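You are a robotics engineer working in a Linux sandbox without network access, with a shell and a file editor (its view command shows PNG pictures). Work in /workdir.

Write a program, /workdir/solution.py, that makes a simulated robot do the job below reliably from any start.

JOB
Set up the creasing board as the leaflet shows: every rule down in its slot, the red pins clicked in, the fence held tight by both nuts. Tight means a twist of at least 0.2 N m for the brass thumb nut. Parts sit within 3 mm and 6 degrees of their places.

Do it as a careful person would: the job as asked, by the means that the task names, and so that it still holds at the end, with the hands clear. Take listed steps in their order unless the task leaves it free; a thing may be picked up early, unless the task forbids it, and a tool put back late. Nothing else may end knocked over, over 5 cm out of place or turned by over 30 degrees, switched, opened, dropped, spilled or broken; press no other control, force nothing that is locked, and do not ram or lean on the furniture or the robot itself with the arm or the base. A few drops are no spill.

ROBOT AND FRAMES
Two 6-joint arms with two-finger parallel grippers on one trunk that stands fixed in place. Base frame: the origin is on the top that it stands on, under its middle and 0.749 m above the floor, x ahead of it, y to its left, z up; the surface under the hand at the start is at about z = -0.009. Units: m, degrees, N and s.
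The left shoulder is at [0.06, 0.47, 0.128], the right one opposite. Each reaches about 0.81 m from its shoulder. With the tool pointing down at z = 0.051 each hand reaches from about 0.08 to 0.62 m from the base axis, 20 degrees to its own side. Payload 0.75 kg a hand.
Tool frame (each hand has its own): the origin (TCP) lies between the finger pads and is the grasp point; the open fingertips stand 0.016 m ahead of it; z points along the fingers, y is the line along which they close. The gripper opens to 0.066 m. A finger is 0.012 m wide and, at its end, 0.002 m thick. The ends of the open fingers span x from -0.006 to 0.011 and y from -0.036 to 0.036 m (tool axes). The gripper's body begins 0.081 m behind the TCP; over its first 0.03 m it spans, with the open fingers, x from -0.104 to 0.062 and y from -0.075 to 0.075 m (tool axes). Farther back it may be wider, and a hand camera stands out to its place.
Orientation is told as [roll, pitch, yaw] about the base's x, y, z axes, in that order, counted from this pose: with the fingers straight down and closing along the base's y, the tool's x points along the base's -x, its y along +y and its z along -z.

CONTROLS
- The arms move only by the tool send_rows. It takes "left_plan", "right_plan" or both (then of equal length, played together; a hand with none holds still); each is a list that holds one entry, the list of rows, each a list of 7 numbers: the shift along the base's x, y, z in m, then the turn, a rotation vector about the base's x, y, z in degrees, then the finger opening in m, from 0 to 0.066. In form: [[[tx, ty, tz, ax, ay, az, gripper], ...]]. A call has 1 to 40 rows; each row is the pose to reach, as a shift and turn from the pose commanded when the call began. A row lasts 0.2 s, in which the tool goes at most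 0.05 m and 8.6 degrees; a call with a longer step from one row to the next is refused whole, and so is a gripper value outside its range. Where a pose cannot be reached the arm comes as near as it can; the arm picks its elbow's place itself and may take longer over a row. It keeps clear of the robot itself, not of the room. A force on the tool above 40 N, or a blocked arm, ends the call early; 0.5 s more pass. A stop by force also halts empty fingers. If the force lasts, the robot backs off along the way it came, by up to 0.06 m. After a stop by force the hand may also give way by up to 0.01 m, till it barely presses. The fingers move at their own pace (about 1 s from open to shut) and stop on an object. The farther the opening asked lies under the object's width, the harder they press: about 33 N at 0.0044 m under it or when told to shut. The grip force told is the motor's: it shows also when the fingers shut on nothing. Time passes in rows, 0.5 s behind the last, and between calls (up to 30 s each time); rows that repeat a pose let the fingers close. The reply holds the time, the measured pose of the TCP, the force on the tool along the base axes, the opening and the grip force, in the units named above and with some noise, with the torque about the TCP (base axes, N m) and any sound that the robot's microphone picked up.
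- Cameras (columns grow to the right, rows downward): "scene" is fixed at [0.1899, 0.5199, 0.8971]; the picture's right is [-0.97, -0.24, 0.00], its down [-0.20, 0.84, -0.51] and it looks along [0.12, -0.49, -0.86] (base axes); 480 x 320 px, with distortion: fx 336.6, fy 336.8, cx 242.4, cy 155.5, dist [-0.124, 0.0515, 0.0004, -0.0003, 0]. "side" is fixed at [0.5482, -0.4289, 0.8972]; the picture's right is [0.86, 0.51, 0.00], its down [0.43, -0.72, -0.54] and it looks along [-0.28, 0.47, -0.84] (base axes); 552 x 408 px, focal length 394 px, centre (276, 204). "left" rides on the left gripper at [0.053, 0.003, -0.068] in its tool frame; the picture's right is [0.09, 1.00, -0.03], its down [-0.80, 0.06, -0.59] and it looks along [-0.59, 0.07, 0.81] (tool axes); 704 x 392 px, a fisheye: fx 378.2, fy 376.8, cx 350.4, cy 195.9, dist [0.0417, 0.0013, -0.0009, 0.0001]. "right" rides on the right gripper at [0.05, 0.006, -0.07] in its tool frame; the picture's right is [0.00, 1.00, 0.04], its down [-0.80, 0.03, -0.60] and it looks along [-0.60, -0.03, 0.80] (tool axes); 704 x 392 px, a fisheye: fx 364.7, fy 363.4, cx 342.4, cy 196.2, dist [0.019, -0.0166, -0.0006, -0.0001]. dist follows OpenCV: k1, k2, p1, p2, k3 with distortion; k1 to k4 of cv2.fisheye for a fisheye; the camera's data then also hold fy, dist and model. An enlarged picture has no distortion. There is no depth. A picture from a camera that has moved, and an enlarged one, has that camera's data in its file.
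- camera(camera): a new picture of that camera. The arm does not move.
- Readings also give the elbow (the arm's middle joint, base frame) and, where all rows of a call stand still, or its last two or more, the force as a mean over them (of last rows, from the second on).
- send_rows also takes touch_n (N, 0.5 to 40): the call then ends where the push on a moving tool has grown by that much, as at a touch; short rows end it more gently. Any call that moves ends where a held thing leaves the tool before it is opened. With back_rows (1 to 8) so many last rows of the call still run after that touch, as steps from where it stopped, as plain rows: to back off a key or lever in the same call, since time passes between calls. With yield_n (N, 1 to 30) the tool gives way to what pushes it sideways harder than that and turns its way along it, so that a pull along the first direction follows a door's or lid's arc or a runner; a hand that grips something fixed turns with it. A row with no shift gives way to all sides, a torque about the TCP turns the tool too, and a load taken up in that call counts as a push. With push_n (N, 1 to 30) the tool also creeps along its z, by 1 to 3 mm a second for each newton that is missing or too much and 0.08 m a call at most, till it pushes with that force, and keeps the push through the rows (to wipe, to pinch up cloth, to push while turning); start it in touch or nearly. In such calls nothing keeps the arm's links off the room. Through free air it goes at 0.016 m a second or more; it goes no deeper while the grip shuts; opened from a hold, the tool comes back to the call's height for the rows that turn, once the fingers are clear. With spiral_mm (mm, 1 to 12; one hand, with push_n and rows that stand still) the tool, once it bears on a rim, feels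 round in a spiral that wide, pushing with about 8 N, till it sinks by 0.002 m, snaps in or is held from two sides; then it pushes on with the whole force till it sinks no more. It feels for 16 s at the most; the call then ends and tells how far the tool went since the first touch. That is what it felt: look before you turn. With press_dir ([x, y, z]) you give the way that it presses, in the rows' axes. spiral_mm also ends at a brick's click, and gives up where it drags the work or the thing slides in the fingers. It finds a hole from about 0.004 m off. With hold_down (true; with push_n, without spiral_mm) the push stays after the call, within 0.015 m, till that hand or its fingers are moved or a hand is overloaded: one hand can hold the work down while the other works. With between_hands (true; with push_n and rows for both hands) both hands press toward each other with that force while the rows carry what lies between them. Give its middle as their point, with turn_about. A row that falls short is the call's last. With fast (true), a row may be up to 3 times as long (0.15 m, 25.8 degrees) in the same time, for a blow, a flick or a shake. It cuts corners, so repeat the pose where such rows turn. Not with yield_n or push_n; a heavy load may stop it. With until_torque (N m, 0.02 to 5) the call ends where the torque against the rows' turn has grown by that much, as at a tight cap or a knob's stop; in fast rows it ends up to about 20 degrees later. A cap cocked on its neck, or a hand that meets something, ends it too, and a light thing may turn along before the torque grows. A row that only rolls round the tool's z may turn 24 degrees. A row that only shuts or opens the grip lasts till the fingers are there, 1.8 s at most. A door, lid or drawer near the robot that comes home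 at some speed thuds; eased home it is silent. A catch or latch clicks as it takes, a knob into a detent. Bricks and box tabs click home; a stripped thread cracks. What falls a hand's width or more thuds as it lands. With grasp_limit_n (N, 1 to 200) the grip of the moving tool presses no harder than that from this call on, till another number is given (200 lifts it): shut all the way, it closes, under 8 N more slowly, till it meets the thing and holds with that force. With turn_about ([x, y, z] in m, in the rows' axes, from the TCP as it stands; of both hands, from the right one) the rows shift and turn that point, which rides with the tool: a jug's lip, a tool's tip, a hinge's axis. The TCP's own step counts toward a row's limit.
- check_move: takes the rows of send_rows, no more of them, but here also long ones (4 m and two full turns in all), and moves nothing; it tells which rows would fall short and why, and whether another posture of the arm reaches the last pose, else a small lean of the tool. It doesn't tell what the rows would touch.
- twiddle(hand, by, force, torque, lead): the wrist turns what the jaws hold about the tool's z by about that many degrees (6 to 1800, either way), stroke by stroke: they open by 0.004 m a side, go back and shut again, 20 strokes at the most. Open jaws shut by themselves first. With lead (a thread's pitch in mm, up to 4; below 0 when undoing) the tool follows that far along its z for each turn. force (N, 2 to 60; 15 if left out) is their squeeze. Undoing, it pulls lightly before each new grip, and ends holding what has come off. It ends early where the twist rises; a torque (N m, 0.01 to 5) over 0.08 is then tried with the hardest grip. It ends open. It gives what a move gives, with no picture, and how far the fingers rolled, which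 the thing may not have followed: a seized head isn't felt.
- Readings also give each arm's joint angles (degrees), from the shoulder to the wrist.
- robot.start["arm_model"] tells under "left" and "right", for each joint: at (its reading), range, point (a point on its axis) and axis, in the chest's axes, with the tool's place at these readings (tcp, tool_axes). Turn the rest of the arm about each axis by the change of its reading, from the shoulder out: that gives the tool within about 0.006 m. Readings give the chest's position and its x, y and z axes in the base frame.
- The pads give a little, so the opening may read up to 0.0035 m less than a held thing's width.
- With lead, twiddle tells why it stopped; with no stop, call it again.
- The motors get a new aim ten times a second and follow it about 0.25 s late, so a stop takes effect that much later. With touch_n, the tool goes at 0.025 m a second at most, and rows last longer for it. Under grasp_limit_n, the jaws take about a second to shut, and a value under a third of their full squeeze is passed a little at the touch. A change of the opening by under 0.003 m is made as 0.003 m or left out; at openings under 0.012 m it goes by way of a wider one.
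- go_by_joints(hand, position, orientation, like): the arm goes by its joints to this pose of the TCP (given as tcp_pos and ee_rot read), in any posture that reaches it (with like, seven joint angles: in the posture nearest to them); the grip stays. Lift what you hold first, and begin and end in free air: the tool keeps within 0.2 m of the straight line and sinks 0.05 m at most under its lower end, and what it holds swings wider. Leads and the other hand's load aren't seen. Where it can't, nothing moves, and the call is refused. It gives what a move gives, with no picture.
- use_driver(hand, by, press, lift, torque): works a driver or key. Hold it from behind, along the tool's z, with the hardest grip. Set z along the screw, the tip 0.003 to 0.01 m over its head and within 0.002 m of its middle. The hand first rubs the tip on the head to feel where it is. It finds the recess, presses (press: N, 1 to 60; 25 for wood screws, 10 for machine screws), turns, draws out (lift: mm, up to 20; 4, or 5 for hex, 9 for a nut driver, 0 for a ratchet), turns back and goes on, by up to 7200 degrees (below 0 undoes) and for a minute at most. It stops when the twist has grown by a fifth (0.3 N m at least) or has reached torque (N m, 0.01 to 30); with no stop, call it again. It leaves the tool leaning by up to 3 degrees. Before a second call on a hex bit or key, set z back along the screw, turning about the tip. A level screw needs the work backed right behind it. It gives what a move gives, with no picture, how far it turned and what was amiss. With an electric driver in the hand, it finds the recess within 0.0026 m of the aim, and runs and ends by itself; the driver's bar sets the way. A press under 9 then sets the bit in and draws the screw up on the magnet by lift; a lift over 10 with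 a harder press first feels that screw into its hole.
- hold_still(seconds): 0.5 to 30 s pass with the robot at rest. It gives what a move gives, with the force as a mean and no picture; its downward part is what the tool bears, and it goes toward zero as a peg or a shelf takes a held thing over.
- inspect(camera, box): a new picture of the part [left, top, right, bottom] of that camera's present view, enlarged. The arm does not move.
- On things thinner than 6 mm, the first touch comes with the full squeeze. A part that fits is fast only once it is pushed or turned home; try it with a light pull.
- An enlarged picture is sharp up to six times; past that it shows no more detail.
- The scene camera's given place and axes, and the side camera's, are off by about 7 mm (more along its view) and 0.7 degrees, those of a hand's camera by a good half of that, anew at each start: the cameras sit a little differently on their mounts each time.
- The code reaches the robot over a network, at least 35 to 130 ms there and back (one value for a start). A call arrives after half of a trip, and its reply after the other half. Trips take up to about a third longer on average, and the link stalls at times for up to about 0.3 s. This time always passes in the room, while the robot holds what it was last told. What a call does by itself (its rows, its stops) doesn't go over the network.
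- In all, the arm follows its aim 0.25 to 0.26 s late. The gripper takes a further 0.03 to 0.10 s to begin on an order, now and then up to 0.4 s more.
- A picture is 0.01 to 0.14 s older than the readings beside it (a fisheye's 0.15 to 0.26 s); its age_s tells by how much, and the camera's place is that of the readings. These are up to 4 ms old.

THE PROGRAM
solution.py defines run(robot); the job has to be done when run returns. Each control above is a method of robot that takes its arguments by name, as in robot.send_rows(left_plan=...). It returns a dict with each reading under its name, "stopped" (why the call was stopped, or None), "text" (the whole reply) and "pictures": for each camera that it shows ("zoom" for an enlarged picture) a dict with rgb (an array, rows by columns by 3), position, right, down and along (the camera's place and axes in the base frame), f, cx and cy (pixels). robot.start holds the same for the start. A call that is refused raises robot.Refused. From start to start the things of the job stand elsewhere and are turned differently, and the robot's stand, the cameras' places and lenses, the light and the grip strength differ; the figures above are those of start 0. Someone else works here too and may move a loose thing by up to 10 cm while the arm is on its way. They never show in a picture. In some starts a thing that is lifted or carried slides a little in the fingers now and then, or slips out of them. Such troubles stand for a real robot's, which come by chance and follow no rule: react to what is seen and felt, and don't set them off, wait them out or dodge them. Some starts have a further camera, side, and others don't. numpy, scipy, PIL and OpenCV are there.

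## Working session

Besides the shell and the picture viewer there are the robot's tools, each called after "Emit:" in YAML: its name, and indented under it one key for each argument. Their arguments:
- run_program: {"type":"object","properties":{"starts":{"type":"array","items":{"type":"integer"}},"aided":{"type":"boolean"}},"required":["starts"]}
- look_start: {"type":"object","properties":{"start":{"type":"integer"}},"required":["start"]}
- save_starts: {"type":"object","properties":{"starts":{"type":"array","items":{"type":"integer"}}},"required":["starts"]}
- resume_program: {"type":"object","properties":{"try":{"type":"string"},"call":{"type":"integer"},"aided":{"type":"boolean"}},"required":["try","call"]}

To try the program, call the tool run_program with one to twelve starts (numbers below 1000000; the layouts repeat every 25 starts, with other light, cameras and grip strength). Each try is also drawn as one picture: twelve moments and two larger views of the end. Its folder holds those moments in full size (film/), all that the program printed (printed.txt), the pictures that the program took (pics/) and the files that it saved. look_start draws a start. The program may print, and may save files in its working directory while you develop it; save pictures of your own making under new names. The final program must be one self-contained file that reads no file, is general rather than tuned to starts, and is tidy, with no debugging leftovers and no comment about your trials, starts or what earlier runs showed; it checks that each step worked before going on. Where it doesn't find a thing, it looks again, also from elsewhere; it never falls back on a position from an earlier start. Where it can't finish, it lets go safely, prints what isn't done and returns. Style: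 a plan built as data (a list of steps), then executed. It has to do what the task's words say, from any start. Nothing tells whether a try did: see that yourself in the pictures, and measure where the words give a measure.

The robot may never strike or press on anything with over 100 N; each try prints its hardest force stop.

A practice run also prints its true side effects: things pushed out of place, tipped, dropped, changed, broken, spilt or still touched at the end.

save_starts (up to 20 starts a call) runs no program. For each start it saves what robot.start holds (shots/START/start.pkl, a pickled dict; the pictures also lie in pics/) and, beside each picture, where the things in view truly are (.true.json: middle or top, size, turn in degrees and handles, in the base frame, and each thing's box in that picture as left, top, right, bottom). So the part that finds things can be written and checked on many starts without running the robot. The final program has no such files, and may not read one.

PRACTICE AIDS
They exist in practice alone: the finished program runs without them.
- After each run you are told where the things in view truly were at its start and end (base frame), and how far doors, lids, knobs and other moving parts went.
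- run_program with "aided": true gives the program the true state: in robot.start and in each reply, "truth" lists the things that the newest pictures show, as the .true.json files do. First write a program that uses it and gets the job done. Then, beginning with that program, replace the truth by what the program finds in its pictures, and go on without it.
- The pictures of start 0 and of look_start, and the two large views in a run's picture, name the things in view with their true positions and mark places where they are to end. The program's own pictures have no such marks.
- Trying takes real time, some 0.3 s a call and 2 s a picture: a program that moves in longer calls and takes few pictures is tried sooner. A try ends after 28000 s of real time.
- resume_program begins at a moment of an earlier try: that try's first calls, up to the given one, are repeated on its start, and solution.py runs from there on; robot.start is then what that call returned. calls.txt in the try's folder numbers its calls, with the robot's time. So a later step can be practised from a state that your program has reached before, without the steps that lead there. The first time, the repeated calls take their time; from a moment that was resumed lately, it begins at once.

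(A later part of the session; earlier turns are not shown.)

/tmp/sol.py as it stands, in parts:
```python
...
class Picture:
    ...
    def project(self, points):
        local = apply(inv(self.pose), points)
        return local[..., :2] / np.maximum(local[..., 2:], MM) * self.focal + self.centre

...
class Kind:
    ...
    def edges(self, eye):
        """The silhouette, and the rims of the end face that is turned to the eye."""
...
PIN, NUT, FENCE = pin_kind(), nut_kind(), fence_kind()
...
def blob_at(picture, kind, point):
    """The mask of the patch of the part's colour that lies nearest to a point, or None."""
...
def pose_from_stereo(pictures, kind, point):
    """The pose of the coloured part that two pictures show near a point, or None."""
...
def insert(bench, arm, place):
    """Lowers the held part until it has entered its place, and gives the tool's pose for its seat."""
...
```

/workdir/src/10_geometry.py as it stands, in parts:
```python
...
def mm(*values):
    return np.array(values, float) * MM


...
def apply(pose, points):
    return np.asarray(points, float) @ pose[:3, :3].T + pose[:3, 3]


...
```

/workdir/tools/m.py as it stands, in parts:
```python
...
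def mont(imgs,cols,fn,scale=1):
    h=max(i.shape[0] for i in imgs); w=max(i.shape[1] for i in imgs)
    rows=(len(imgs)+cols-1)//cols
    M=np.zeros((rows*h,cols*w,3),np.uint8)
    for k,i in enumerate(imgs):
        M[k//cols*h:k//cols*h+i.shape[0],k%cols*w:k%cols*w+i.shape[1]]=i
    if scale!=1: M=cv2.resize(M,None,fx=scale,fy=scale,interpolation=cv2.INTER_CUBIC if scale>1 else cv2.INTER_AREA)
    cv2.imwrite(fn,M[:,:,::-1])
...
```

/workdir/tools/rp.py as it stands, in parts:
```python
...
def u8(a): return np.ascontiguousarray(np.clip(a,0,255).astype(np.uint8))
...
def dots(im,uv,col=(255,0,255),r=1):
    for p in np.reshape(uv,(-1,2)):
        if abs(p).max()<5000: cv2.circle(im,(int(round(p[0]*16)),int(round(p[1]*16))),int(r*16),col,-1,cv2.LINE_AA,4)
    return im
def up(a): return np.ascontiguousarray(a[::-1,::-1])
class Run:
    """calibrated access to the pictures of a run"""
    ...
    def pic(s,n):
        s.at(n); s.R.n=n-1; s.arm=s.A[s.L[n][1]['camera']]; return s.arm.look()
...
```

```bash
cd /workdir && cat src/70_handling.py; cat build.py; cat tools/rp.py tools/show.py
```

```text
# ---------------------------------------------------------------------------------- choosing holds

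RULE_PLACES = [Place(RULES[length], slot, 0.012) for length, slot in SLOTS]
PIN_PLACES = [Place(PIN, shift(hole + 0.010 * Z), 0.010) for hole in PIN_HOLES]
FENCE_PLACE = Place(FENCE, shift(np.mean(STUDS, 0) + 0.009 * Z), STUD_HEIGHT)
NUT_PLACES = [Place(NUT, shift(stud + 0.025 * Z), STUD_HEIGHT - 0.018) for stud in STUDS]
# Where a part can wait for the other hand or for a better hold.
STOPOVERS = (RULE_PLACES + [Place(NUT, shift(mm(x, -20, 7))) for x in (-108, -40, 0, 40, 108)]
             + [Place(FENCE, shift(mm(0, y, 21))) for y in (-94, -40, 0)]
             + [Place(PIN, flat(mm(x, -20, 15), yaw) @ turn(Y, 40)) for x in (-35, 35) for yaw in (0, 180)])
STOPOVER_COST = 24
HOVER = 0.035
NO_WAY = (np.inf, None)


@dataclass(eq=False)
class Load:
    """A part in a hand: its pose in the tool frame as it was last seen, and the hold that was meant."""
    kind: Kind
    pose: np.ndarray
    hold: Hold


def awkwardness(bench, arm, tool, rise):
    """A cost, about in degrees of lean, of coming straight down to this tool pose."""
    lean = 180 - tilt(tool)
    if lean > 42 or not arm.reaches(lifted(tool, rise), -2):
        return np.inf
    joints, room = arm.joints_for(tool), bench.room(tool)
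    if room < 0 or abs(joints[5]) > 162 or not arm.reaches(tool):
        return np.inf
    return lean + 0.02 * abs(joints[5]) + 1.2 * max(0, 42 - joints[2]) + 1500 * max(0, 0.02 - room)


def crowding(pictures, kind, pose):
    """Makes a function that tells how much of the fingers' way down no picture shows to be free."""
    maps = []
    for picture in pictures:
        hues = cv2.GaussianBlur(picture.channel(chroma), (0, 0), 2)
        own = np.any([picture.silhouette(solid, 5) for solid in kind.at(pose)], 0)
        near = np.any([picture.silhouette(solid, 50) for solid in kind.at(pose)], 0) & ~own
        maps.append(np.float32(own | (norm(hues - np.median(hues[near], 0), axis=2) < 10)))

    def cost(tool, opening):
        heights = np.array([3, 12, 25, 45])
        points = np.array([corners(mm(-4 - 0.36 * h, 0, 15.5 - h), mm(11 + 0.2 * h, 4 + 0.44 * h, 15.5 - h)) for h in heights])
        points = apply(tool, np.hstack([(points + opening / 2 * Y) * [1, side, 1] for side in (-1, 1)]))
        free = [np.multiply(*picture.read(image, picture.project(points))) for picture, image in zip(pictures, maps)]
        return (1 - np.max(free, 0)).mean(1) @ [120, 70, 40, 25] if free else 0.0

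    return cost


def opening_for(hold):
    return max(hold.width + 0.014, 0.02)


def best_seat(bench, arm, place, tool):
    """The cheapest of the part's equal poses in a place, for a tool pose in the part's frame."""
    poses = [bench.board.pose @ place.pose @ symmetry for symmetry in place.kind.symmetries]
    weight = 3 if place in NUT_PLACES else 1
    return min(((weight * awkwardness(bench, arm, pose @ tool, place.entry + HOVER), pose) for pose in poses), key=first)


def best_grasp(bench, arm, kind, pose, hold, crowded=None):
    """The cheapest of the part's equal poses to take it at."""
    best = NO_WAY
    for symmetry in kind.symmetries:
        tool = pose @ symmetry @ hold.tool
        cost = hold.cost + 0.3 * awkwardness(bench, arm, tool, HOVER)
        if cost < best[0]:
            best = min(best, (cost + (crowded(tool, opening_for(hold)) if crowded else 0), pose @ symmetry), key=first)
    return best


def best_transfer(bench, kind, pose, place, crowded=None):
    """The cost, and the arm, hold and part's pose, of the cheapest way for one hand to bring a part to a place."""
    best = NO_WAY
    for hold, arm in itertools.product(kind.holds, bench.arms):
        if hold.handover is None:
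            cost, grasped = best_grasp(bench, arm, kind, pose, hold, crowded)
            if cost < best[0]:
                best = min(best, (cost + best_seat(bench, arm, place, hold.tool)[0], (arm, hold, grasped)), key=first)
    return best


def next_leg(bench, pose, place, pictures):
    """How to take the part, and where to: straight to its place, to a stopover, or to the other hand."""
    kind = place.kind
    crowded = crowding(pictures, kind, pose)
    options = [(*best_transfer(bench, kind, pose, place, crowded), place)]
    for stopover in STOPOVERS:
        free = stopover.kind is kind and stopover is not place and stopover not in bench.filled
        if free and min(options, key=first)[0] > STOPOVER_COST:
            cost, way = best_transfer(bench, kind, pose, stopover, crowded)
            if way and kind is not PIN:
                cost += best_transfer(bench, kind, bench.board.pose @ stopover.pose, place)[0]
            options.append((cost + STOPOVER_COST, way, stopover))
    for hold, arm in itertools.product(kind.holds, bench.arms):
        if hold.handover is not None:
            cost, grasped = best_grasp(bench, arm, kind, pose, hold, crowded)
            seats = [best_seat(bench, bench.other(arm), place, other.tool)[0] for other in kind.holds[:len(LEANS)]]
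            options.append((cost + min(seats + [100]), (arm, hold, grasped), None))
    cost, way, target = min(options, key=first)
    if cost == np.inf:
        raise Trouble(f"no hand can get at the {kind.name}")
    dbg('leg', cost, way[0].side, kind.holds.index(way[1]), 'handover' if target is None else 'place' if target is place else target.pose[:3, 3] * 1000)
    return (*way, target)


# ---------------------------------------------------------------------------------------- handling

MISSES = [mm(x, y, 0) for x, y in ((0, 0), (0, 0), (1.5, 0), (-1.5, 0), (0, 1.2), (0, -1.2), (3, 0), (-3, 0))]


def centred(pose, hold):
    """A part's pose in the tool frame once the closing fingers have squared it up between them."""
    motion = untwist(pose @ hold.tool)
    return twist(motion * [1, 0, 1, 0, 1, 0]) @ inv(hold.tool)


def close_on(arm, kind, pose, hold):
    arm.grip(0.0)
    dbg('close', arm.width * 1000, six(untwist(inv(arm.pose) @ pose @ hold.tool)))
    if not max(hold.width - 0.0035, 0.0003) < arm.width < hold.width + 0.0015:
        arm.grip(opening_for(hold))
        raise Trouble(f"the fingers did not get the {kind.name}")
    arm.load = Load(kind, centred(inv(arm.pose) @ pose, hold), hold)


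def pick(bench, arm, kind, pose, hold):
    arm.opening = opening_for(hold)
    bench.travel(arm, lifted(pose @ hold.tool, HOVER))
    swing = np.degrees(0.0007 / kind.radius)
    up = abs(pose[2, :3])
    leeway = np.r_[MM * (1.2 - up), swing * (0.1 + up)]
    fit = fit_part([arm.look(pose[:3, 3], kind.radius + 0.04)], kind.top_edges if hold.handover is None else kind.edges, pose, leeway)
    note(hover=kind.name, pose=pose, fit=fit.pose, support=fit.support)
    dbg('hover', fit.matched, fit.support, six(difference(fit.pose, pose)))
    if kind not in RULES.values():
        if fit.support < 0.4:
            raise Trouble(f"the {kind.name} is no longer where it was")
        pose = fit.pose
    grasp = pose @ hold.tool
    arm.move(lifted(grasp, 0.02), pace=0.008)
    if arm.creep(grasp) > 0.003:
        raise Trouble(f"the fingers do not get down beside the {kind.name}")
    close_on(arm, kind, pose, hold)
    arm.move(lifted(arm.pose, 0.022), pace=0.005)


def release(arm):
    """Lets the arm go slack, opens the fingers and lifts them off."""
    arm.move(arm.pose, free=False)
    arm.grip(opening_for(arm.load.hold))
    arm.load = None
    arm.move(lifted(arm.pose, 0.025), pace=0.008)


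def see_load(arm):
    """Looks how the part sits in the fingers now."""
    load = arm.load
    expected = arm.pose @ load.pose
    closing = abs(load.pose[1, :3])
    leeway = np.r_[MM * (2.2 - 2 * closing), 0.7 + 3 * closing]
    fit = fit_part([arm.look(expected[:3, 3], load.kind.radius + 0.025)], load.kind.edges, expected, leeway)
    note(load=load.kind.name, pose=expected, fit=fit.pose, support=fit.support)
    dbg('load', arm.width * 1000, fit.matched, fit.support, six(untwist(inv(expected) @ fit.pose)))
    if fit.support > 0.5 and load.kind not in RULES.values():
        load.pose = inv(arm.pose) @ fit.pose


def meeting(bench, giver, place):
    """Where the part is to be held out, and the hold by which the other hand takes it."""
    taker, load = bench.other(giver), giver.load
    side = load.hold.tool[:3, 2]
    yaws = [90 * round(heading(side) / 90) + turned for turned in (-90, 90)]
    takes = [hold for yaw in yaws for hold in holds(hand(load.hold.handover, yaw), load.kind.holds[0].width / MM, LEANS)]
    best = NO_WAY
    for take in takes:
        cost = min(best_seat(bench, taker, place, take.tool)[0], 280 - tilt(take.tool))
        for bearing in range(30, 151, 15) if cost < best[0] else ():
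            part = flat([0.25, 0, bench.table + 0.14], bearing * taker.mirror) @ turn(Y, 45) @ turn(Z, -heading(side))
            offer, reach = part @ inv(load.pose), part @ take.tool
            poses = (giver, offer), (giver, offer @ shift(-0.07 * Z)), (taker, reach), (taker, reach @ shift(-0.07 * Z))
            margin = min(np.minimum(arm.joints_for(pose) - JOINT_LOW, JOINT_HIGH - arm.joints_for(pose)).min() for arm, pose in poses)
            if margin > 5 and min(bench.room(pose) for _, pose in poses) > 0.02:
                best = min(best, (cost + max(0, 25 - margin), (offer, take)), key=first)
    if best[1] is None:
        raise Trouble("the hands cannot meet")
    return best[1]


def hand_over(bench, giver, place):
    """Passes a part that is held from the side to the other hand, which takes it from above."""
    taker, load = bench.other(giver), giver.load
    offer, take = meeting(bench, giver, place)
    bench.travel(giver, offer)
    see_load(giver)
    pose = giver.pose @ load.pose
    taker.opening = opening_for(take)
    bench.travel(taker, pose @ take.tool @ shift(-0.07 * Z), alone=False)
    picture = taker.look(pose[:3, 3], load.kind.radius + 0.03)
    picture = picture.without([apply(giver.pose, solid) for solid in finger_solids(giver.width)], 6)
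    fit = fit_part([picture], load.kind.edges, pose, spread(1.5, 0.5, 1, 0.5))
    dbg('offered', fit.matched, fit.support, six(untwist(inv(pose) @ fit.pose)))
    pose = fit.pose if fit.support > 0.45 else pose
    grasp = pose @ take.tool
    taker.move(grasp @ shift(-0.028 * Z), pace=0.012)
    if taker.creep(grasp, grasp[:3, 2], push=22) > 0.003:
        raise Trouble("the taking hand was held up")
    close_on(taker, load.kind, pose, take)
    giver.grip(opening_for(load.hold))
    giver.load = None
    giver.move(giver.pose @ shift(-0.02 * Z), giver.pose @ shift(-0.07 * Z), pace=0.012)
    return taker


def insert(bench, arm, place):
    """Lowers the held part until it has entered its place, and gives the tool's pose for its seat."""
    load = arm.load
    _, pose = best_seat(bench, arm, place, inv(load.pose))
    target = inv(bench.board.pose) @ pose
    for miss in MISSES:
        bench.travel(arm, lifted(bench.board.pose @ target @ inv(load.pose), place.entry + HOVER))
        see_load(arm)
        if not bench.track(bench.board, arm.look().without(load.kind.at(arm.pose @ load.pose), 8)):
            bench.locate(bench.board, arm)
            bench.travel(arm, lifted(bench.board.pose @ target @ inv(load.pose), place.entry + HOVER))
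        seat = bench.board.pose @ target @ shift(miss) @ inv(load.pose)
        arm.move(lifted(seat, place.entry + 0.017), pace=0.008)
        left = arm.creep(lifted(seat, -0.004)) - 0.004
        dbg('INSERT', load.kind.name, left * 1000)
        if left < max(place.entry - 0.0015, 0.004):
            return seat
        arm.move(lifted(arm.pose, 0.015), pace=0.008)
    raise Trouble(f"the {load.kind.name} does not go into its place")


def set_down(bench, arm, place, seat):
    release(arm)


def click_in(bench, arm, place, seat):
    """Presses a pin home: by the fingers that hold it and, if they slip, with their tips on its head."""
    arm.sounds = ""
    for push in range(12, 32, 3):
        if "snap" in arm.sounds or arm.creep(lifted(seat, -0.002), push=push, stride=0.002) < MM:
            break
    release(arm)
    if "snap" not in arm.sounds:
        arm.grip(0.0)
        top = apply(bench.board.pose @ place.pose, PIN.top * Z)
        press = shift(top - apply(seat, mm(3, 0, 15.5))) @ seat
        arm.move(lifted(press, 0.035), lifted(press, 0.02), pace=0.008)
        for push in range(12, 38, 3):
            if "snap" in arm.sounds or arm.creep(lifted(press, -0.002), push=push, stride=0.002) < MM:
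                break
        arm.move(lifted(arm.pose, 0.02), pace=0.008)
    dbg('CLICK', arm.sounds)


def screw_tight(bench, arm, place, seat):
    """Runs a nut down its stud, stroke by stroke, and tightens it."""
    hold = arm.load.hold
    nut = flat((arm.pose @ arm.load.pose)[:3, 3], heading((arm.pose @ arm.load.pose)[:3, 0]))

    def tool(angle):
        return nut @ turn(Z, angle) @ hold.tool

    def limit(step):
        angle = 0
        while arm.reaches(lifted(tool(angle + step), 0.004), 2) and abs(angle) < 330:
            angle += step
        return angle

    for stroke in range(40):
        end = limit(-5)
        try:
            arm.move(*[lifted(tool(angle), end / 360 * MM) for angle in np.linspace(0, end, 2 - end // 6)], free=False, until_torque=0.12)
        except Stopped:
            dbg('stopped', six(difference(arm.pose, seat)), arm.torque)
            for k in range(14):
                arm.send([arm.aim + np.linalg.solve(arm.chain.jacobian(arm.joints), [0, 0, 0, 0, 0, -2])])
                dbg('tighten', arm.aim[5], arm.joints[5], arm.torque, arm.width * 1000)
            break
        nut = flat((arm.pose @ inv(hold.tool))[:3, 3], heading(nut[:3, 0]) + end)
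        dbg('stroke', end, (nut[:3, 3] - (bench.board.pose @ place.pose)[:3, 3]) * 1000, arm.torque, arm.force)
        arm.grip(opening_for(hold))
        back = limit(5) // 30 * 30
        arm.move(*[tool(angle) for angle in np.linspace(0, back, 2 + back // 25)])
        fit = fit_part([arm.look(nut[:3, 3], 0.04)], NUT.top_edges, nut @ turn(Z, back), spread(1, 0.7, 0.2, 2))
        dbg('nut', fit.support, six(untwist(inv(nut @ turn(Z, back)) @ fit.pose)))
        nut = flat(fit.pose[:3, 3], heading(fit.pose[:3, 0]))
        if norm(difference(tool(0), arm.pose)[:3]) > 0.0012:
            arm.move(tool(0))
        close_on(arm, NUT, nut, hold)
    release(arm)


def install(bench, place, finish):
    """Finds a part and brings it to its place, by way of stopovers or the other hand if need be."""
    kind = place.kind
    for _ in range(4):
        pose, pictures = bench.find(kind)
        arm, hold, pose, target = next_leg(bench, pose, place, pictures)
        pick(bench, arm, kind, pose, hold)
        if target is None:
            arm, target = hand_over(bench, arm, place), place
        seat = insert(bench, arm, target)
        if target is place:
            return finish(bench, arm, place, seat)
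        release(arm)
        bench.last_seen[kind] = bench.board.pose @ target.pose if kind in RULES.values() else (bench.board.pose @ target.pose)[:3, 3]
"""build.py [exp/x.py] -> dev solution.py ; build.py final -> clean solution.py"""
import sys,glob,re
def source(exp=None,final=False):
    s='\n\n'.join(open(f).read() for f in sorted(glob.glob('/workdir/src/*.py')))
    if final: return ''.join(l for l in s.splitlines(True) if not re.match(r'\s*(dbg|note)\(',l) and '#dev' not in l)
    return s+('\n\n'+open(exp).read() if exp else '')+open('/workdir/tools/dev.py').read()
if __name__=='__main__':
    a=sys.argv[1] if len(sys.argv)>1 else None
    s=source(final=True) if a=='final' else source(a)
    compile(s,'solution.py','exec'); open('/workdir/solution.py','w').write(s); print(len(s.splitlines()),'lines')
"""from rp import * : loads src/* into this namespace; Replay(run) fake robot"""
import sys,glob,pickle,os
sys.path.insert(0,'/workdir'); sys.path.insert(0,'/workdir/tools')
if os.path.exists('/workdir/v/a.png'): os.remove('/workdir/v/a.png')
from build import source
from m import mont,plot
ECHO=True
_s=source(os.environ.get('EXP')).replace("_run = globals().get('experiment') or run","_run = globals().get('experiment') or globals().get('run')"); open('/tmp/sol.py','w').write(_s)
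exec(compile(_s,'/tmp/sol.py','exec'))
def rdir(r): return r if os.path.isdir(r) else sorted(glob.glob(f'/workdir/runs/*{r}'))[-1]
def img(r,n):
    return cv2.imread(picmap(r)[n])[:,:,::-1].copy()
import functools
@functools.cache
def picmap(r):
    fs=sorted((f for f in glob.glob(f'{rdir(r)}/pics/*.png') if '/000_' not in f),key=lambda f:int(os.path.basename(f).split('_')[0]))
    return dict(zip([i for i,l in enumerate(log(r)) if i and l[2].get('pictures')],fs))
@functools.cache
def log(r): return pickle.load(open(rdir(r)+'/log.pkl','rb'))
def notes(r): return pickle.load(open(rdir(r)+'/notes.pkl','rb'))
class End(BaseException): pass
class Replay:
    class Refused(Exception): pass
    def __init__(s,r): s.d=rdir(r); s.log=log(r); s.start=s.log[0][2]; s.n=0
    def __getattr__(s,name):
        def f(**k):
            s.n+=1
            if s.n>=len(s.log) or s.log[s.n][0]!=name: raise End(f'replay ends at {s.n}: {name}')
            r=dict(s.log[s.n][2])
            if 'refused' in r: raise s.Refused(r['refused'])
            r['pictures']={n:dict(p,rgb=img(s.d,s.n)) for n,p in r['pictures'].items()}
            return r
        return f
time.sleep=lambda s:None
def u8(a): return np.ascontiguousarray(np.clip(a,0,255).astype(np.uint8))
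def gray(a,lo=None,hi=None):
    a=np.asarray(a,float); lo=a.min() if lo is None else lo; hi=a.max() if hi is None else hi
    return np.repeat(u8((a-lo)/(hi-lo+1e-9)*255)[...,None],3,2)
def dots(im,uv,col=(255,0,255),r=1):
    for p in np.reshape(uv,(-1,2)):
        if abs(p).max()<5000: cv2.circle(im,(int(round(p[0]*16)),int(round(p[1]*16))),int(r*16),col,-1,cv2.LINE_AA,4)
    return im
def up(a): return np.ascontiguousarray(a[::-1,::-1])
class Run:
    """calibrated access to the pictures of a run"""
    def __init__(s,r,cal=None):
        s.r=r; s.L=log(r); s.R=Replay(r); s.N=notes(r); c=[n for n in notes(cal or r) if 'errors' in n][-1]
        if cal: s.R.start=log(cal)[0][2]
        s.A={h:Arm(s.R,h) for h in('left','right')}; s.board=c['board']; s.n0=0 if cal else c['n']; s.table=s.board[2,3]-0.018
        for a,e in zip(s.A.values(),c['errors']): a.errors=e; a.finger_margin=3
        s.pics=[n for n in picmap(r) if n>s.n0]
    def at(s,n):
        while 'left_tcp_pos' not in s.L[n][2]: n-=1
        for a in s.A.values(): a.read(s.L[n][2])
    def pic(s,n):
        s.at(n); s.R.n=n-1; s.arm=s.A[s.L[n][1]['camera']]; return s.arm.look()
def crop(p,P,half,size=260,pts=None,im=None):
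    """crop round world point P, half in metres; pts: world points to mark"""
    c=p.project(P); k=size/2/(half*p.focal/apply(inv(p.pose),P)[2]); M=np.array([[k,0,size/2-k*c[0]],[0,k,size/2-k*c[1]]])
    o=cv2.warpAffine(u8(p.rgb) if im is None else im,M,(size,size),flags=cv2.INTER_CUBIC)
    if pts is not None: dots(o,(p.project(pts)-c)*k+size/2)
    return o
def moves(r):
    """(n, side, q before, q after, aim rows) for every send_rows, from the log alone"""
    L=log(r); A={h:Arm(Replay(r),h) for h in('left','right')}; C={}; out=[]
    for n,(name,k,rep) in enumerate(L):
        if 'left_tcp_pos' not in rep: continue
        for h,a in A.items():
            q0=a.joints; a.read(rep)
            if name=='go_by_joints' and k['hand']==h: o=k['orientation']; C[h]=hand(k['position'],o[2],o[1],o[0])
            elif name=='send_rows' and h+'_plan' in k and h in C:
                aims=[a.chain.inverse(C[h])]
                for row in k[h+'_plan'][0]:
                    P=twist(np.r_[0,0,0,row[3:6]])@C[h]; P[:3,3]=C[h][:3,3]+row[:3]; aims.append(a.chain.inverse(P))
                C[h]=P
                if rep['stopped'] or len(k)>1 and set(k)-{h+'_plan','grasp_limit_n'}: del C[h]
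                else: out.append((n,h,q0,a.joints,np.array(aims)))
            elif name=='twiddle' and k['hand']==h: C.pop(h,0)
    return out
"""show.py run first last [cols scale]: montage of the pictures taken in calls first..last"""
import sys; sys.path.insert(0,'/workdir/tools')
from rp import *
r=sys.argv[1]; ns=[n for n in picmap(r) if int(sys.argv[2])<=n<=int(sys.argv[3])]
ims=[cv2.putText(up(img(r,n)),str(n),(10,690),0,1.6,(255,255,0),3) for n in ns]
cols=int(sys.argv[4]) if len(sys.argv)>4 else min(5,len(ims))
mont(ims,cols,'/workdir/v/a.png',float(sys.argv[5]) if len(sys.argv)>5 else min(0.6,1.9/cols))
```

```bash
cd /workdir && cat tools/dev.py; ls runs/020_start2 runs/020_start2/pics | head -30; grep -n -A75 "STEP fence" runs/020_start2/dbg.txt | cut -c1-170 | head -130
```

```text
# ---- development recorder
import pickle as _pickle, traceback as _tb
class Rec:
    def __init__(s, robot):
        s.r = robot; s.Refused = robot.Refused; s.start = robot.start; s.n = 0; s.log = [('start', {}, robot.start)]
    def __getattr__(s, name):
        def f(**k):
            s.n += 1
            try: r = getattr(s.r, name)(**k)
            except s.Refused as e:
                s.log.append((name, k, dict(refused=str(e)))); dbg('REFUSED', name, e); raise
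            c = dict(r); c['pictures'] = {n: {a: b for a, b in p.items() if a != 'rgb'} for n, p in (r.get('pictures') or {}).items()}
            s.log.append((name, k, c))
            extra = {a: b for a, b in r.items() if a not in s.start and a != 'truth' and 'joints allow' not in a and 'mean force' not in a and b is not None}
            if extra and name not in ('inspect', 'camera'): dbg('   !', str(extra)[:300])
            if r.get('stopped'): dbg('   STOP', r['stopped'])
            return r
        return f
_REC = None; _LINES = []; _NOTES = []
np.set_printoptions(precision=2, suppress=True, linewidth=200)
def dbg(*a):
    line = '%4d ' % (_REC.n if _REC else 0) + ' '.join('%.2f' % x if isinstance(x, float) else str(x) for x in a); _LINES.append(line)
    if globals().get('ECHO'): print(line)
def note(**k): _NOTES.append(dict(k, n=_REC.n if _REC else 0))
def six(v): return np.r_[v[:3] * 1000, v[3:]]
_run = globals().get('experiment') or run
def run(robot):
    global _REC
    _REC = Rec(robot); t0 = time.process_time()
    try: _run(_REC)
    except Exception:
        dbg(_tb.format_exc()); print(_tb.format_exc()[-600:])
    finally:
        dbg('cpu', time.process_time() - t0)
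        if not globals().get('ECHO'):
            _pickle.dump(_REC.log, open('log.pkl', 'wb')); _pickle.dump(_NOTES, open('notes.pkl', 'wb')); open('dbg.txt', 'w').write('\n'.join(_LINES) + '\n')
runs/020_start2:
calls.txt
dbg.txt
film
film.png
log.pkl
notes.pkl
pics
printed.txt
solution.py

runs/020_start2/pics:
000_left.json
000_left.png
000_right.json
000_right.png
000_scene.json
000_scene.png
000_side.json
000_side.png
005_zoom.json
005_zoom.png
013_zoom.json
013_zoom.png
015_zoom.json
015_zoom.png
018_zoom.json
018_zoom.png
020_zoom.json
020_zoom.png
189: 607 STEP fence 1 of 1 0
190- 609 leads fence [(np.float64(0.36), array([ 91.75, -32.64,   7.51]))]
191- 613 stereo fence [1.37 0.85] 0.54 [88.6   5.82  5.32] tilt 0.94
192- 613 leg 77.34 left 32 place
193- 617 hover 60 0.57 [ 0.49 -0.03  0.17  0.   -0.    0.1 ]
194- 625    creep 8 [ 0.6  -0.6   1.25  0.13  0.01  0.2 ] owed 0.00 [0.2 1.8 1.2]
195- 626 close 23.70 [-0.92  0.7  -0.94 -0.17  0.13 -0.2 ]
196- 629 load 23.70 43 0.45 [-1.94  0.03 -0.79  0.05  0.81  0.33]
197- 630 track board 5 0.62 [ 0.45  0.92 -0.01  0.    0.    0.18]
198- 632 track board 72 0.90 [ 0.08 -0.3   0.01 -0.01 -0.01 -0.02]
199- 641    creep 8 [ -1.03   0.89 -30.67   0.29   0.23  -0.06] owed 5.06 [0.1 0.1 8.4]
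200- 641 INSERT fence 26.67
201- 644 load 23.70 47 0.47 [-1.95  0.5   0.08 -0.32  1.88  0.9 ]
202- 645 track board 6 0.67 [ 0.18  1.67 -0.02  0.    0.    0.29]
203- 647 track board 71 0.90 [ 0.03  0.21  0.01 -0.02 -0.    0.  ]
204- 657    creep 9 [ -1.26   1.1  -30.54   0.59   0.27  -0.19] owed 7.29 [-0.7  3.7 11.1]
205- 657 INSERT fence 26.54
206- 660 load 23.70 46 0.47 [-2.04  0.3  -1.57 -0.27  1.34  0.25]
207- 661 track board 4 0.57 [ 0.4   0.06  0.01 -0.   -0.    0.03]
208- 663 track board 70 0.88 [ 0.1  -0.27  0.11 -0.02 -0.   -0.  ]
209- 673    creep 9 [ -0.78   1.57 -30.26   0.7    0.1   -0.31] owed 5.02 [ 1.2  0.1 10. ]
210- 673 INSERT fence 26.26
211- 676 load 23.70 46 0.47 [-1.84 -0.09 -1.22  0.11  1.4   0.21]
212- 677 track board 6 0.67 [ 0.18  1.44 -0.02  0.    0.    0.33]
213- 679 track board 72 0.90 [-0.03  0.25 -0.14 -0.01 -0.    0.01]
214- 689    creep 9 [ -1.51   0.73 -30.54   0.57   0.37  -0.33] owed 5.77 [-1.1  2.9 11. ]
215- 689 INSERT fence 26.54
216- 692 load 23.70 48 0.49 [-2.05  0.06 -1.38 -0.02  1.46  0.21]
217- 693 track board 5 0.62 [ 0.08  1.25 -0.02  0.    0.    0.21]
218- 695 track board 71 0.89 [ 0.04 -0.07  0.   -0.01 -0.   -0.01]
219- 706    creep 10 [ -2.3    2.15 -30.43   0.66   0.46  -0.37] owed 5.85 [-0.2 -0.4 10.8]
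220- 706 INSERT fence 26.43
221- 709 load 23.70 46 0.48 [-2.45  0.1  -1.26 -0.18  1.33  0.16]
222- 710 track board 4 0.67 [ 0.3   1.09 -0.01  0.    0.    0.26]
223- 712 track board 71 0.89 [-0.15  0.03 -0.21 -0.01 -0.    0.  ]
224- 722    creep 9 [ -1.38   1.81 -30.74   0.76   0.3   -0.3 ] owed 7.06 [ 0.3 -0.6 12.2]
225- 722 INSERT fence 26.74
226- 725 load 23.70 44 0.45 [-2.32  0.12 -1.58 -0.15  1.44  0.2 ]
227- 726 track board 6 0.67 [ 0.2   1.11 -0.01  0.    0.    0.29]
228- 728 track board 72 0.90 [-0.06 -0.07  0.29 -0.02 -0.    0.01]
229- 738    creep 9 [ -0.74   1.05 -30.58   0.47   0.16  -0.32] owed 7.45 [-3.6  5.6  9.1]
230- 738 INSERT fence 26.58
231- 741 load 23.70 46 0.49 [-3.55  0.2  -0.82 -0.24  1.05  0.2 ]
232- 742 track board 6 0.67 [ 0.5   1.44 -0.01  0.    0.    0.15]
233- 744 track board 71 0.89 [-0.05 -0.01 -0.14 -0.02 -0.   -0.02]
234- 754    creep 9 [ -1.32   0.93 -30.51   0.48   0.35  -0.24] owed 7.56 [0.3 2.2 9. ]
235- 754 INSERT fence 26.51
236- 755 TROUBLE the fence does not go into its place
237: 760 STEP fence 1 of 1 1
238- 762 leads fence [(np.float64(0.64), array([273.87,  23.94,   7.51]))]
239- 766 stereo fence [1.79 1.3 ] 0.88 [259.36  33.92  49.04] tilt 0.13
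240- 766 leg 7.35 right 0 place
241- 768 hover 82 0.87 [-0.23  0.96 -0.05 -0.01 -0.   -0.02]
242- 775    creep 7 [-0.02  0.08 -0.29  0.06  0.12 -0.19] owed 0.00 [1.8 3.6 2.8]
243- 776 close 23.70 [ 0.01  0.03 -0.41 -0.11 -0.08  0.18]
244- 779 load 23.70 60 0.75 [-0.83 -0.02  0.47  0.21 -0.22 -0.16]
245- 780 track board 18 0.95 [-0.38  0.61 -0.03 -0.    0.    0.08]
246- 798    creep 18 [-0.21 -1.01 -3.75 -0.21  0.11  0.22] owed 6.17 [ 2.   6.4 12.3]
247- 798 INSERT fence -0.25
248- 803 track board 92 1.00 [ 0.15 -0.21  0.2   0.02  0.02 -0.02]
249- 807 examine fence 158 0.77 [ 0.61 -0.57 -0.86  0.09 -0.33 -0.12]
250- 807 STEP thumb nut 1 of 2 0
251- 809 leads thumb nut [(np.float64(0.34), array([ 172.68, -166.04,    7.51]))]
252- 813 stereo thumb nut [1.63 1.  ] 0.80 [ 172.95 -165.9     2.7 ] tilt 0.77
253- 813 leg 0.28 right 0 place
254- 815 hover 71 0.97 [ 0.14 -0.1  -0.04  0.04  0.08 -0.08]
255- 823    creep 8 [ 0.3   0.5   0.8   0.12 -0.13  0.02] owed 0.06 [-0.4 -0.2  3.2]
256- 824 close 25.30 [-0.45  0.33 -0.73 -0.24 -0.07 -0.13]
257- 827 load 25.30 50 0.77 [ 0.52 -0.18  0.11  0.23 -0.43  0.21]
258- 828 track board 32 1.00 [-0.24  0.17 -0.17 -0.01  0.   -0.03]
259- 838    creep 10 [-0.15 -0.07 -9.78 -0.05  0.2   0.06] owed 5.05 [ 3.2  4.3 12.5]
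260- 838 INSERT thumb nut 5.78
261- 839 stroke -170 [0.18 0.79 4.55] [-0.17  0.02  0.01] [-0.3 -0.7 -4.3]
262- 843 nut 0.99 [ 0.86  0.58  0.74 -0.02  0.    0.17]
263- 845 close 25.30 [ 0.23 -0.17  1.97 -0.15 -0.2   0.22]
264- 847 stroke -330 [ 0.09 -0.07  6.08] [-0.01  0.31 -0.01] [-4.5 -8.1  6.1]
265- 851 nut 0.97 [ 0.05  0.12 -1.67 -0.03  0.07 -0.01]
266- 853 close 25.30 [-1.65 -0.02  2.41  0.05 -0.39  0.12]
267- 855 stroke -330 [0.38 1.52 5.54] [-0.2   0.15 -0.01] [-0.6 -1.1  7.8]
268- 859 nut 0.99 [ 1.28  1.05 -2.04 -0.02  0.04  0.36]
269- 861 close 25.30 [-1.27  0.11 -0.78  0.03 -0.31  0.65]
270- 863 stroke -330 [ 0.56 -0.02  2.37] [ 0.12 -0.18  0.09] [ 3.1  6.  -6.3]
271- 867 nut 0.97 [ 1.18  0.8   0.1  -0.04  0.08 -0.03]
272- 869 close 25.30 [-0.16  0.07  0.51 -0.07 -0.11  0.58]
273- 871 stroke -330 [ 0.2  -1.07  2.05] [-0.17 -0.06  0.01] [ 0.2 -1.5  0.5]
274- 875 nut 0.97 [ 0.27  0.01 -0.39 -0.04  0.01 -0.11]
275- 877 close 25.30 [ 0.42 -0.25 -0.36  0.04  0.4   0.09]
276- 878    ! {'stopped in row 9 (right hand)': 'the torque grew by the amount asked; the commanded pose is now the measured one'}
277- 878    STOP stopped in row 9 (right hand): the torque grew by the amount asked; the commanded pose is now the measured one
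278- 878 stopped [  0.11  -0.74   1.99   0.22   0.35 120.42] [ 0.09 -0.18  0.02]
279- 879 tighten -122.37 -122.47 [0.02 0.23 0.01] 25.30
280- 880 tighten -120.33 -120.88 [-0.06  0.02  0.06] 25.30
281- 881 tighten -118.30 -118.67 [-0.01  0.23  0.01] 25.30
282- 882 tighten -116.26 -116.74 [ 0.32 -0.28  0.07] 25.30
283- 883 tighten -114.22 -114.42 [-0.01  0.27  0.03] 25.30
284- 884 tighten -112.19 -112.64 [-0.16 -0.04  0.06] 25.30
285- 885 tighten -110.15 -110.32 [-0.06  0.23  0.  ] 25.30
286- 886 tighten -108.12 -108.17 [ 0.03  0.22 -0.02] 25.30
287- 887 tighten -106.09 -106.17 [ 0.07  0.26 -0.01] 25.30
288- 888 tighten -104.07 -104.29 [-0.04  0.2  -0.01] 25.30
289- 889 tighten -102.04 -102.28 [-0.18 -0.04  0.07] 25.30
290- 890 tighten -100.02 -99.84 [ 0.03  0.22 -0.03] 25.30
291- 891 tighten -98.00 -98.33 [ 0.05 -0.1   0.07] 25.30
292- 892 tighten -95.98 -95.74 [-0.08  0.25 -0.05] 25.30
293- 897 track board 91 1.00 [-0.21 -0.86 -0.19  0.01  0.01  0.32]
294- 901 examine thumb nut 113 0.77 [ 0.04 -0.16  1.61  0.1   0.44  1.26]
295- 901 STEP thumb nut 2 of 2 0
296- 903 leads thumb nut []
297- 905 leads thumb nut [(np.float64(0.45), array([ 403.07, -322.65,    7.51]))]
298- 909 stereo thumb nut [1.66 1.03] 0.82 [ 403.42 -322.7     1.92] tilt 1.02
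299- 909 leg 25.96 right 0 [-40. -20.   7.]
300- 911 hover 70 0.96 [-0.28 -0.11 -0.32  0.14 -0.1   0.01]
301- 919    creep 8 [ 0.18 -0.5   0.61 -0.1  -0.15 -0.26] owed 0.21 [0.3 0.5 3.5]
302- 920 close 25.30 [-0.04  0.78 -1.51 -0.18 -0.02  0.06]
303- 923 load 25.30 54 0.86 [-0.28 -0.25  0.03  0.21 -0.07 -0.05]
304- 924 track board 23 1.00 [ 0.19  0.21  0.    0.01  0.   -0.02]
305- 937    creep 13 [ 0.33  0.36 -3.81 -0.18  0.18  0.09] owed 18.68 [ 6.8 12.4  9.6]
306- 937 INSERT thumb nut -0.19
307- 944 stereo thumb nut [1.57 1.11] 0.66 [387.35  -1.77  20.55] tilt 1.14
308- 944 leg 0.90 left 0 place
309- 948 hover 70 0.96 [ 0.11 -0.38  0.11 -0.03 -0.1  -0.04]
310- 951    creep 3 [-0.54 -0.69  1.99 -0.72 -0.31 -0.02] owed 0.00 [  6.7 -10.3   2.7]
311- 952 close 25.30 [-0.29  5.32 -2.27  0.02 -0.66 -0.57]
312- 955 load 25.30 50 0.78 [-0.77  0.2   0.27  0.17 -0.07  0.23]
```

```bash
cd /workdir && cat > /tmp/a.py <<'E'
import sys; sys.path.insert(0,'/workdir/tools')
from rp import *
ims=[]
for r,ns in (('020_start2',(617,629,644,779)),('020_start14',None),('020_start22',None)):
    R=Run(r)
    N=[n for n in R.N if n.get('load')=='fence' or n.get('hover')=='fence']
    if ns: N=[n for n in N if n['n'] in ns]
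    else: N=N[:4]
    for n in N:
        p=R.pic(n['n']); im=u8(p.rgb)
        for P,c in ((n['pose'],(255,0,0)),(n['fit'],(0,255,0))):
            e=FENCE.edges(apply(inv(P),p.eye)); dots(im,p.project(apply(P,e[:,:3])),c,2)
        ims.append(cv2.putText(up(im),f"{r[9:]}:{n['n']} {n['support']:.2f}",(10,690),0,1.2,(255,255,0),2))
mont(ims,4,'/workdir/v/a.png',0.65)
E
python3 /tmp/a.py | tail -5; for s in 14 22; do grep -A22 "STEP fence" runs/020_start$s/dbg.txt | cut -c1-150; done
```

```text
 543 STEP fence 1 of 1 0
 547 leads fence [(np.float64(0.4), array([ 154.43, -179.9 ,    5.14]))]
 551 stereo fence [1.02 1.04] 0.35 [ 114.6  -194.01   44.92] tilt 91.22
 553 leads fence []
 555 leads fence [(np.float64(0.28), array([ 124.03, -185.2 ,    5.14]))]
 559 stereo fence [1.77 1.12] 0.81 [ 109.53 -188.82    2.24] tilt 2.91
 559 leg 26.52 right 0 [  0. -94.  21.]
 561 hover 75 0.83 [-0.29 -0.1   0.19 -0.    0.    0.01]
 569    creep 8 [-0.11 -0.45 -0.32 -0.16  0.1   0.03] owed 0.49 [-0.5  2.3  4. ]
 570 close 24.00 [-0.05  0.4  -0.74  0.23  0.23 -0.03]
 573 load 23.70 61 0.84 [ 0.25  0.11  0.06 -0.43 -0.21 -0.09]
 574 track board 11 1.00 [ 0.38  0.01 -0.    0.   -0.    0.05]
 576 track board 63 0.73 [ 0.19 -0.06  0.02  0.    0.01  0.04]
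 585    creep 8 [ 0.28 -1.33 -3.76 -0.53  0.16 -0.04] owed 4.98 [2.2 8.8 9.4]
 585 INSERT fence -0.24
 592 stereo fence [1.39 1.45] 0.56 [210.66  27.56  42.23] tilt 88.50
 592 leg 30.89 right 48 handover
 594 hover 18 0.58 [-1.04  0.51  0.02  0.   -0.    0.04]
 605    creep 11 [-0.06  0.09 -0.01 -0.14  0.03 -0.07] owed 14.15 [-2.7 -9.2 -0.2]
 606 close 23.70 [-1.57  0.09 -2.07  0.08 -0.46  0.07]
 607 TROUBLE the fingers did not get the fence
 612 STEP fence 1 of 1 1
 614 leads fence []
 616 leads fence []
 618 leads fence []
 620 leads fence []
 622 leads fence []
 624 leads fence [(np.float64(0.45), array([221.91,  51.72,   5.14]))]
 628 stereo fence [1.36 1.35] 0.52 [209.6   30.85  32.1 ] tilt 0.09
 628 leg 7.15 left 0 place
 632 hover 58 0.62 [-0.34 -0.42  0.09 -0.   -0.   -0.05]
 640    creep 8 [ 0.84 -0.16  0.88  0.1  -0.16  0.14] owed 0.82 [0.  0.8 3.3]
 641 close 23.70 [-0.29  0.63 -1.08 -0.16  0.09  0.16]
 644 load 23.70 37 0.46 [-1.63  0.12 -1.93  0.09  3.01  0.15]
 645 track board 17 1.00 [ 0.14  0.   -0.01  0.    0.   -0.  ]
 654    creep 9 [ -0.96   1.45 -31.51   0.36   0.39  -0.01] owed 10.36 [ 1.2 -2.7 11.5]
 654 INSERT fence 27.51
 657 load 23.70 38 0.46 [-1.64 -0.09  1.14  0.    5.12 -0.85]
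 658 track board 17 1.00 [-0.09 -0.1  -0.05  0.    0.   -0.  ]
 667    creep 9 [  0.26   0.57 -31.18   0.16   0.09  -0.01] owed 4.31 [ 6.7 -9.1  9.7]
 667 INSERT fence 27.18
 670 load 23.70 38 0.47 [-1.77 -0.24  0.61 -0.    4.73 -0.78]
 671 track board 17 1.00 [-0.05  0.33  0.01  0.   -0.    0.03]
 681    creep 10 [ -0.54   0.74 -31.26   0.16   0.19   0.03] owed 5.89 [ 5.3 -6.4 11.5]
 580 STEP fence 1 of 1 0
 584 leads fence [(np.float64(0.37), array([ 325.22, -126.42,    2.56]))]
 588 stereo fence [1.72 1.37] 0.79 [ 346.41 -127.87   -0.41] tilt 0.61
 588 leg 44.20 right 1 [  0. -94.  21.]
 590 hover 73 0.85 [-0.3  -0.48  0.    0.    0.01 -0.05]
 598    creep 8 [ 0.38  0.26  1.15 -0.13  0.06  0.35] owed 0.74 [-0.1 -0.5  3.4]
 599 close 23.60 [-0.55  0.27 -1.28 -0.02  0.06 -0.37]
 602 load 23.60 62 0.85 [ 0.36  0.07  0.07  0.06 -0.32  0.28]
 603 track board 11 1.00 [ 0.27  0.01 -0.    0.   -0.    0.05]
 605 track board 66 0.88 [ 0.02 -0.38 -0.52 -0.01  0.    0.03]
 613    creep 7 [-0.82 -0.63 -3.32 -0.51  0.07  0.21] owed 4.48 [ 4.4 12.4 10. ]
 613 INSERT fence -0.68
 620 stereo fence [1.45 1.44] 0.60 [232.48  74.    29.03] tilt 0.42
 620 leg 0.91 left 0 place
 624 hover 48 0.53 [-0.11 -0.    0.07  0.   -0.   -0.07]
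 632    creep 8 [ 0.18  0.35  0.92  0.06 -0.02  0.23] owed 0.00 [0.4 0.9 3.3]
 633 close 23.60 [ 0.24 -0.01 -0.93  0.07  0.06 -0.13]
 636 load 23.60 30 0.46 [-1.52  0.11 -1.36  0.03  2.5   0.54]
 637 track board 1 1.00 [-0.01  0.22 -0.    0.    0.    0.03]
 639 track board 63 0.89 [-0.07  0.41  0.62 -0.01 -0.   -0.03]
 649    creep 9 [ -0.74   0.78 -29.9    0.48  -0.01  -0.17] owed 5.71 [ 3.4 -4.4 11.3]
 649 INSERT fence 25.90
 652 load 23.60 32 0.48 [-1.47 -0.29 -1.85 -0.03  6.23 -0.81]
```

View /workdir/v/a.png

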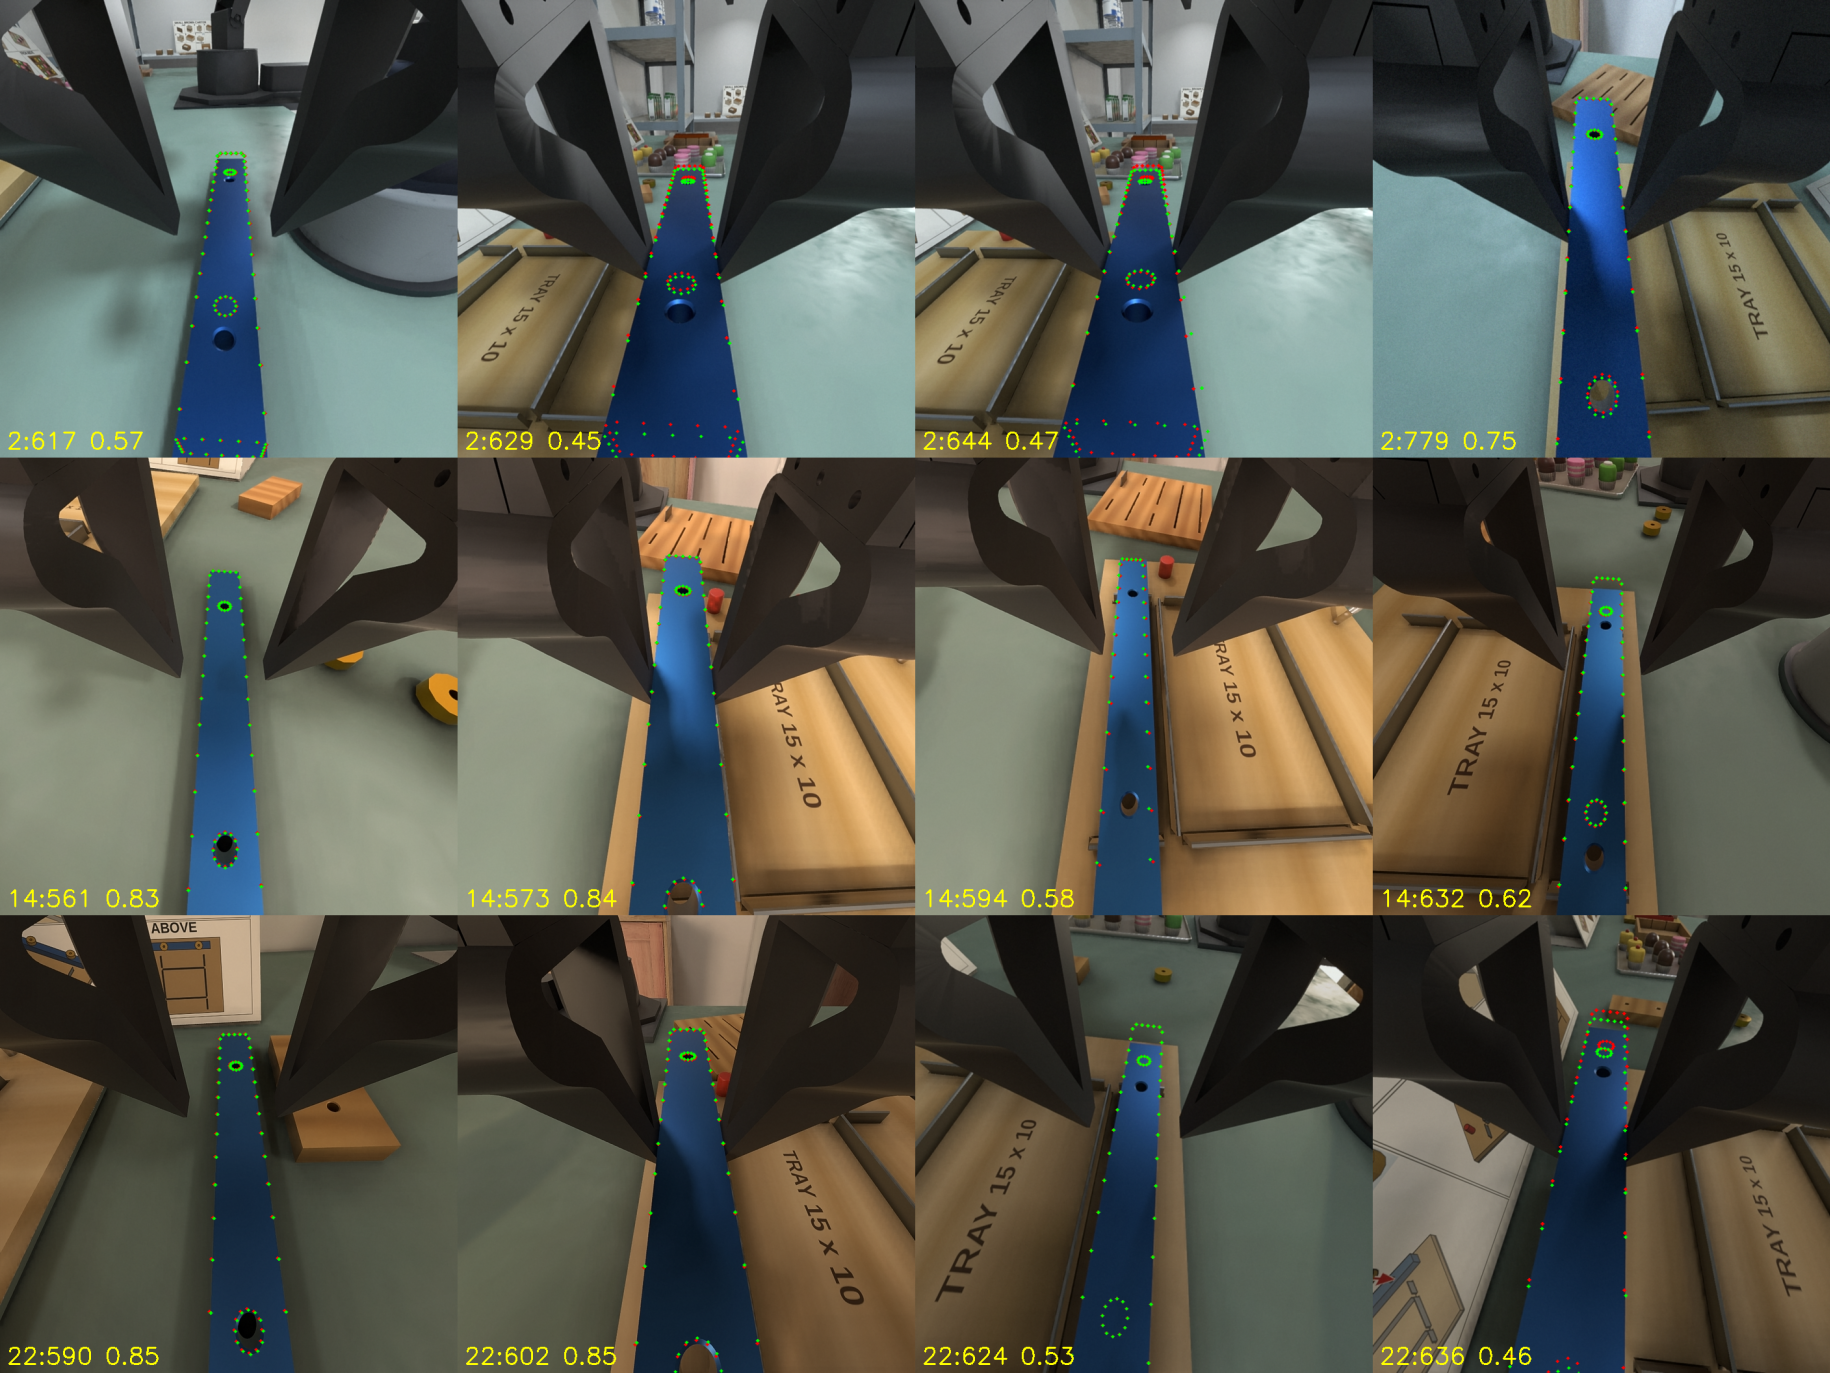

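```bash
cd /workdir && cat > /tmp/a.py <<'E'
import sys; sys.path.insert(0,'/workdir/tools')
from rp import *
ims=[]
for r,n,pt in (('020_start2',613,[ 91.75, -32.64,   7.51]),('020_start14',551,[ 154.43, -179.9 ,    5.14]),('020_start14',592,[210,30,30]),('020_start14',628,[221.91,  51.72,   5.14]),('020_start22',620,[232,80,29])):
    R=Run(r)
    ps=[R.pic(k) for k in (n-2,n)]
    pt=mm(*pt)
    P=pose_from_stereo(ps,FENCE,pt)
    print([ (t['name'],t.get('middle'),t.get('turn')) for t in R.L[n][2].get('truth',[]) if 'fence' in t['name']])
    for p in ps:
        im=u8(p.rgb); b=blob_at(p,FENCE,pt)
        cs,_=cv2.findContours(np.uint8(b),cv2.RETR_LIST,1); cv2.drawContours(im,cs,-1,(255,0,0),2)
        if P is not None:
            e=FENCE.edges(apply(inv(P),p.eye)); dots(im,p.project(apply(P,e[:,:3])),(0,255,0),2)
        ims.append(cv2.putText(up(im),f"{r[9:]}:{n}",(10,690),0,1.2,(255,255,0),2))
mont(ims,4,'/workdir/v/a.png',0.6)
E
python3 /tmp/a.py | tail -15
```

```text
   0 stereo fence [1.37 0.85] 0.54 [88.6   5.82  5.32] tilt 0.94
[]
   0 stereo fence [1.02 1.04] 0.35 [ 114.6  -194.01   44.92] tilt 91.22
[]
   0 stereo fence [1.4  1.45] 0.56 [210.67  27.5   42.19] tilt 88.50
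[]
   0 stereo fence [1.36 1.35] 0.52 [209.6   30.85  32.1 ] tilt 0.09
[]
   0 stereo fence [1.44 1.21] 0.60 [232.47  73.96  29.06] tilt 0.43
[('blue fence bar', None, None)]
```

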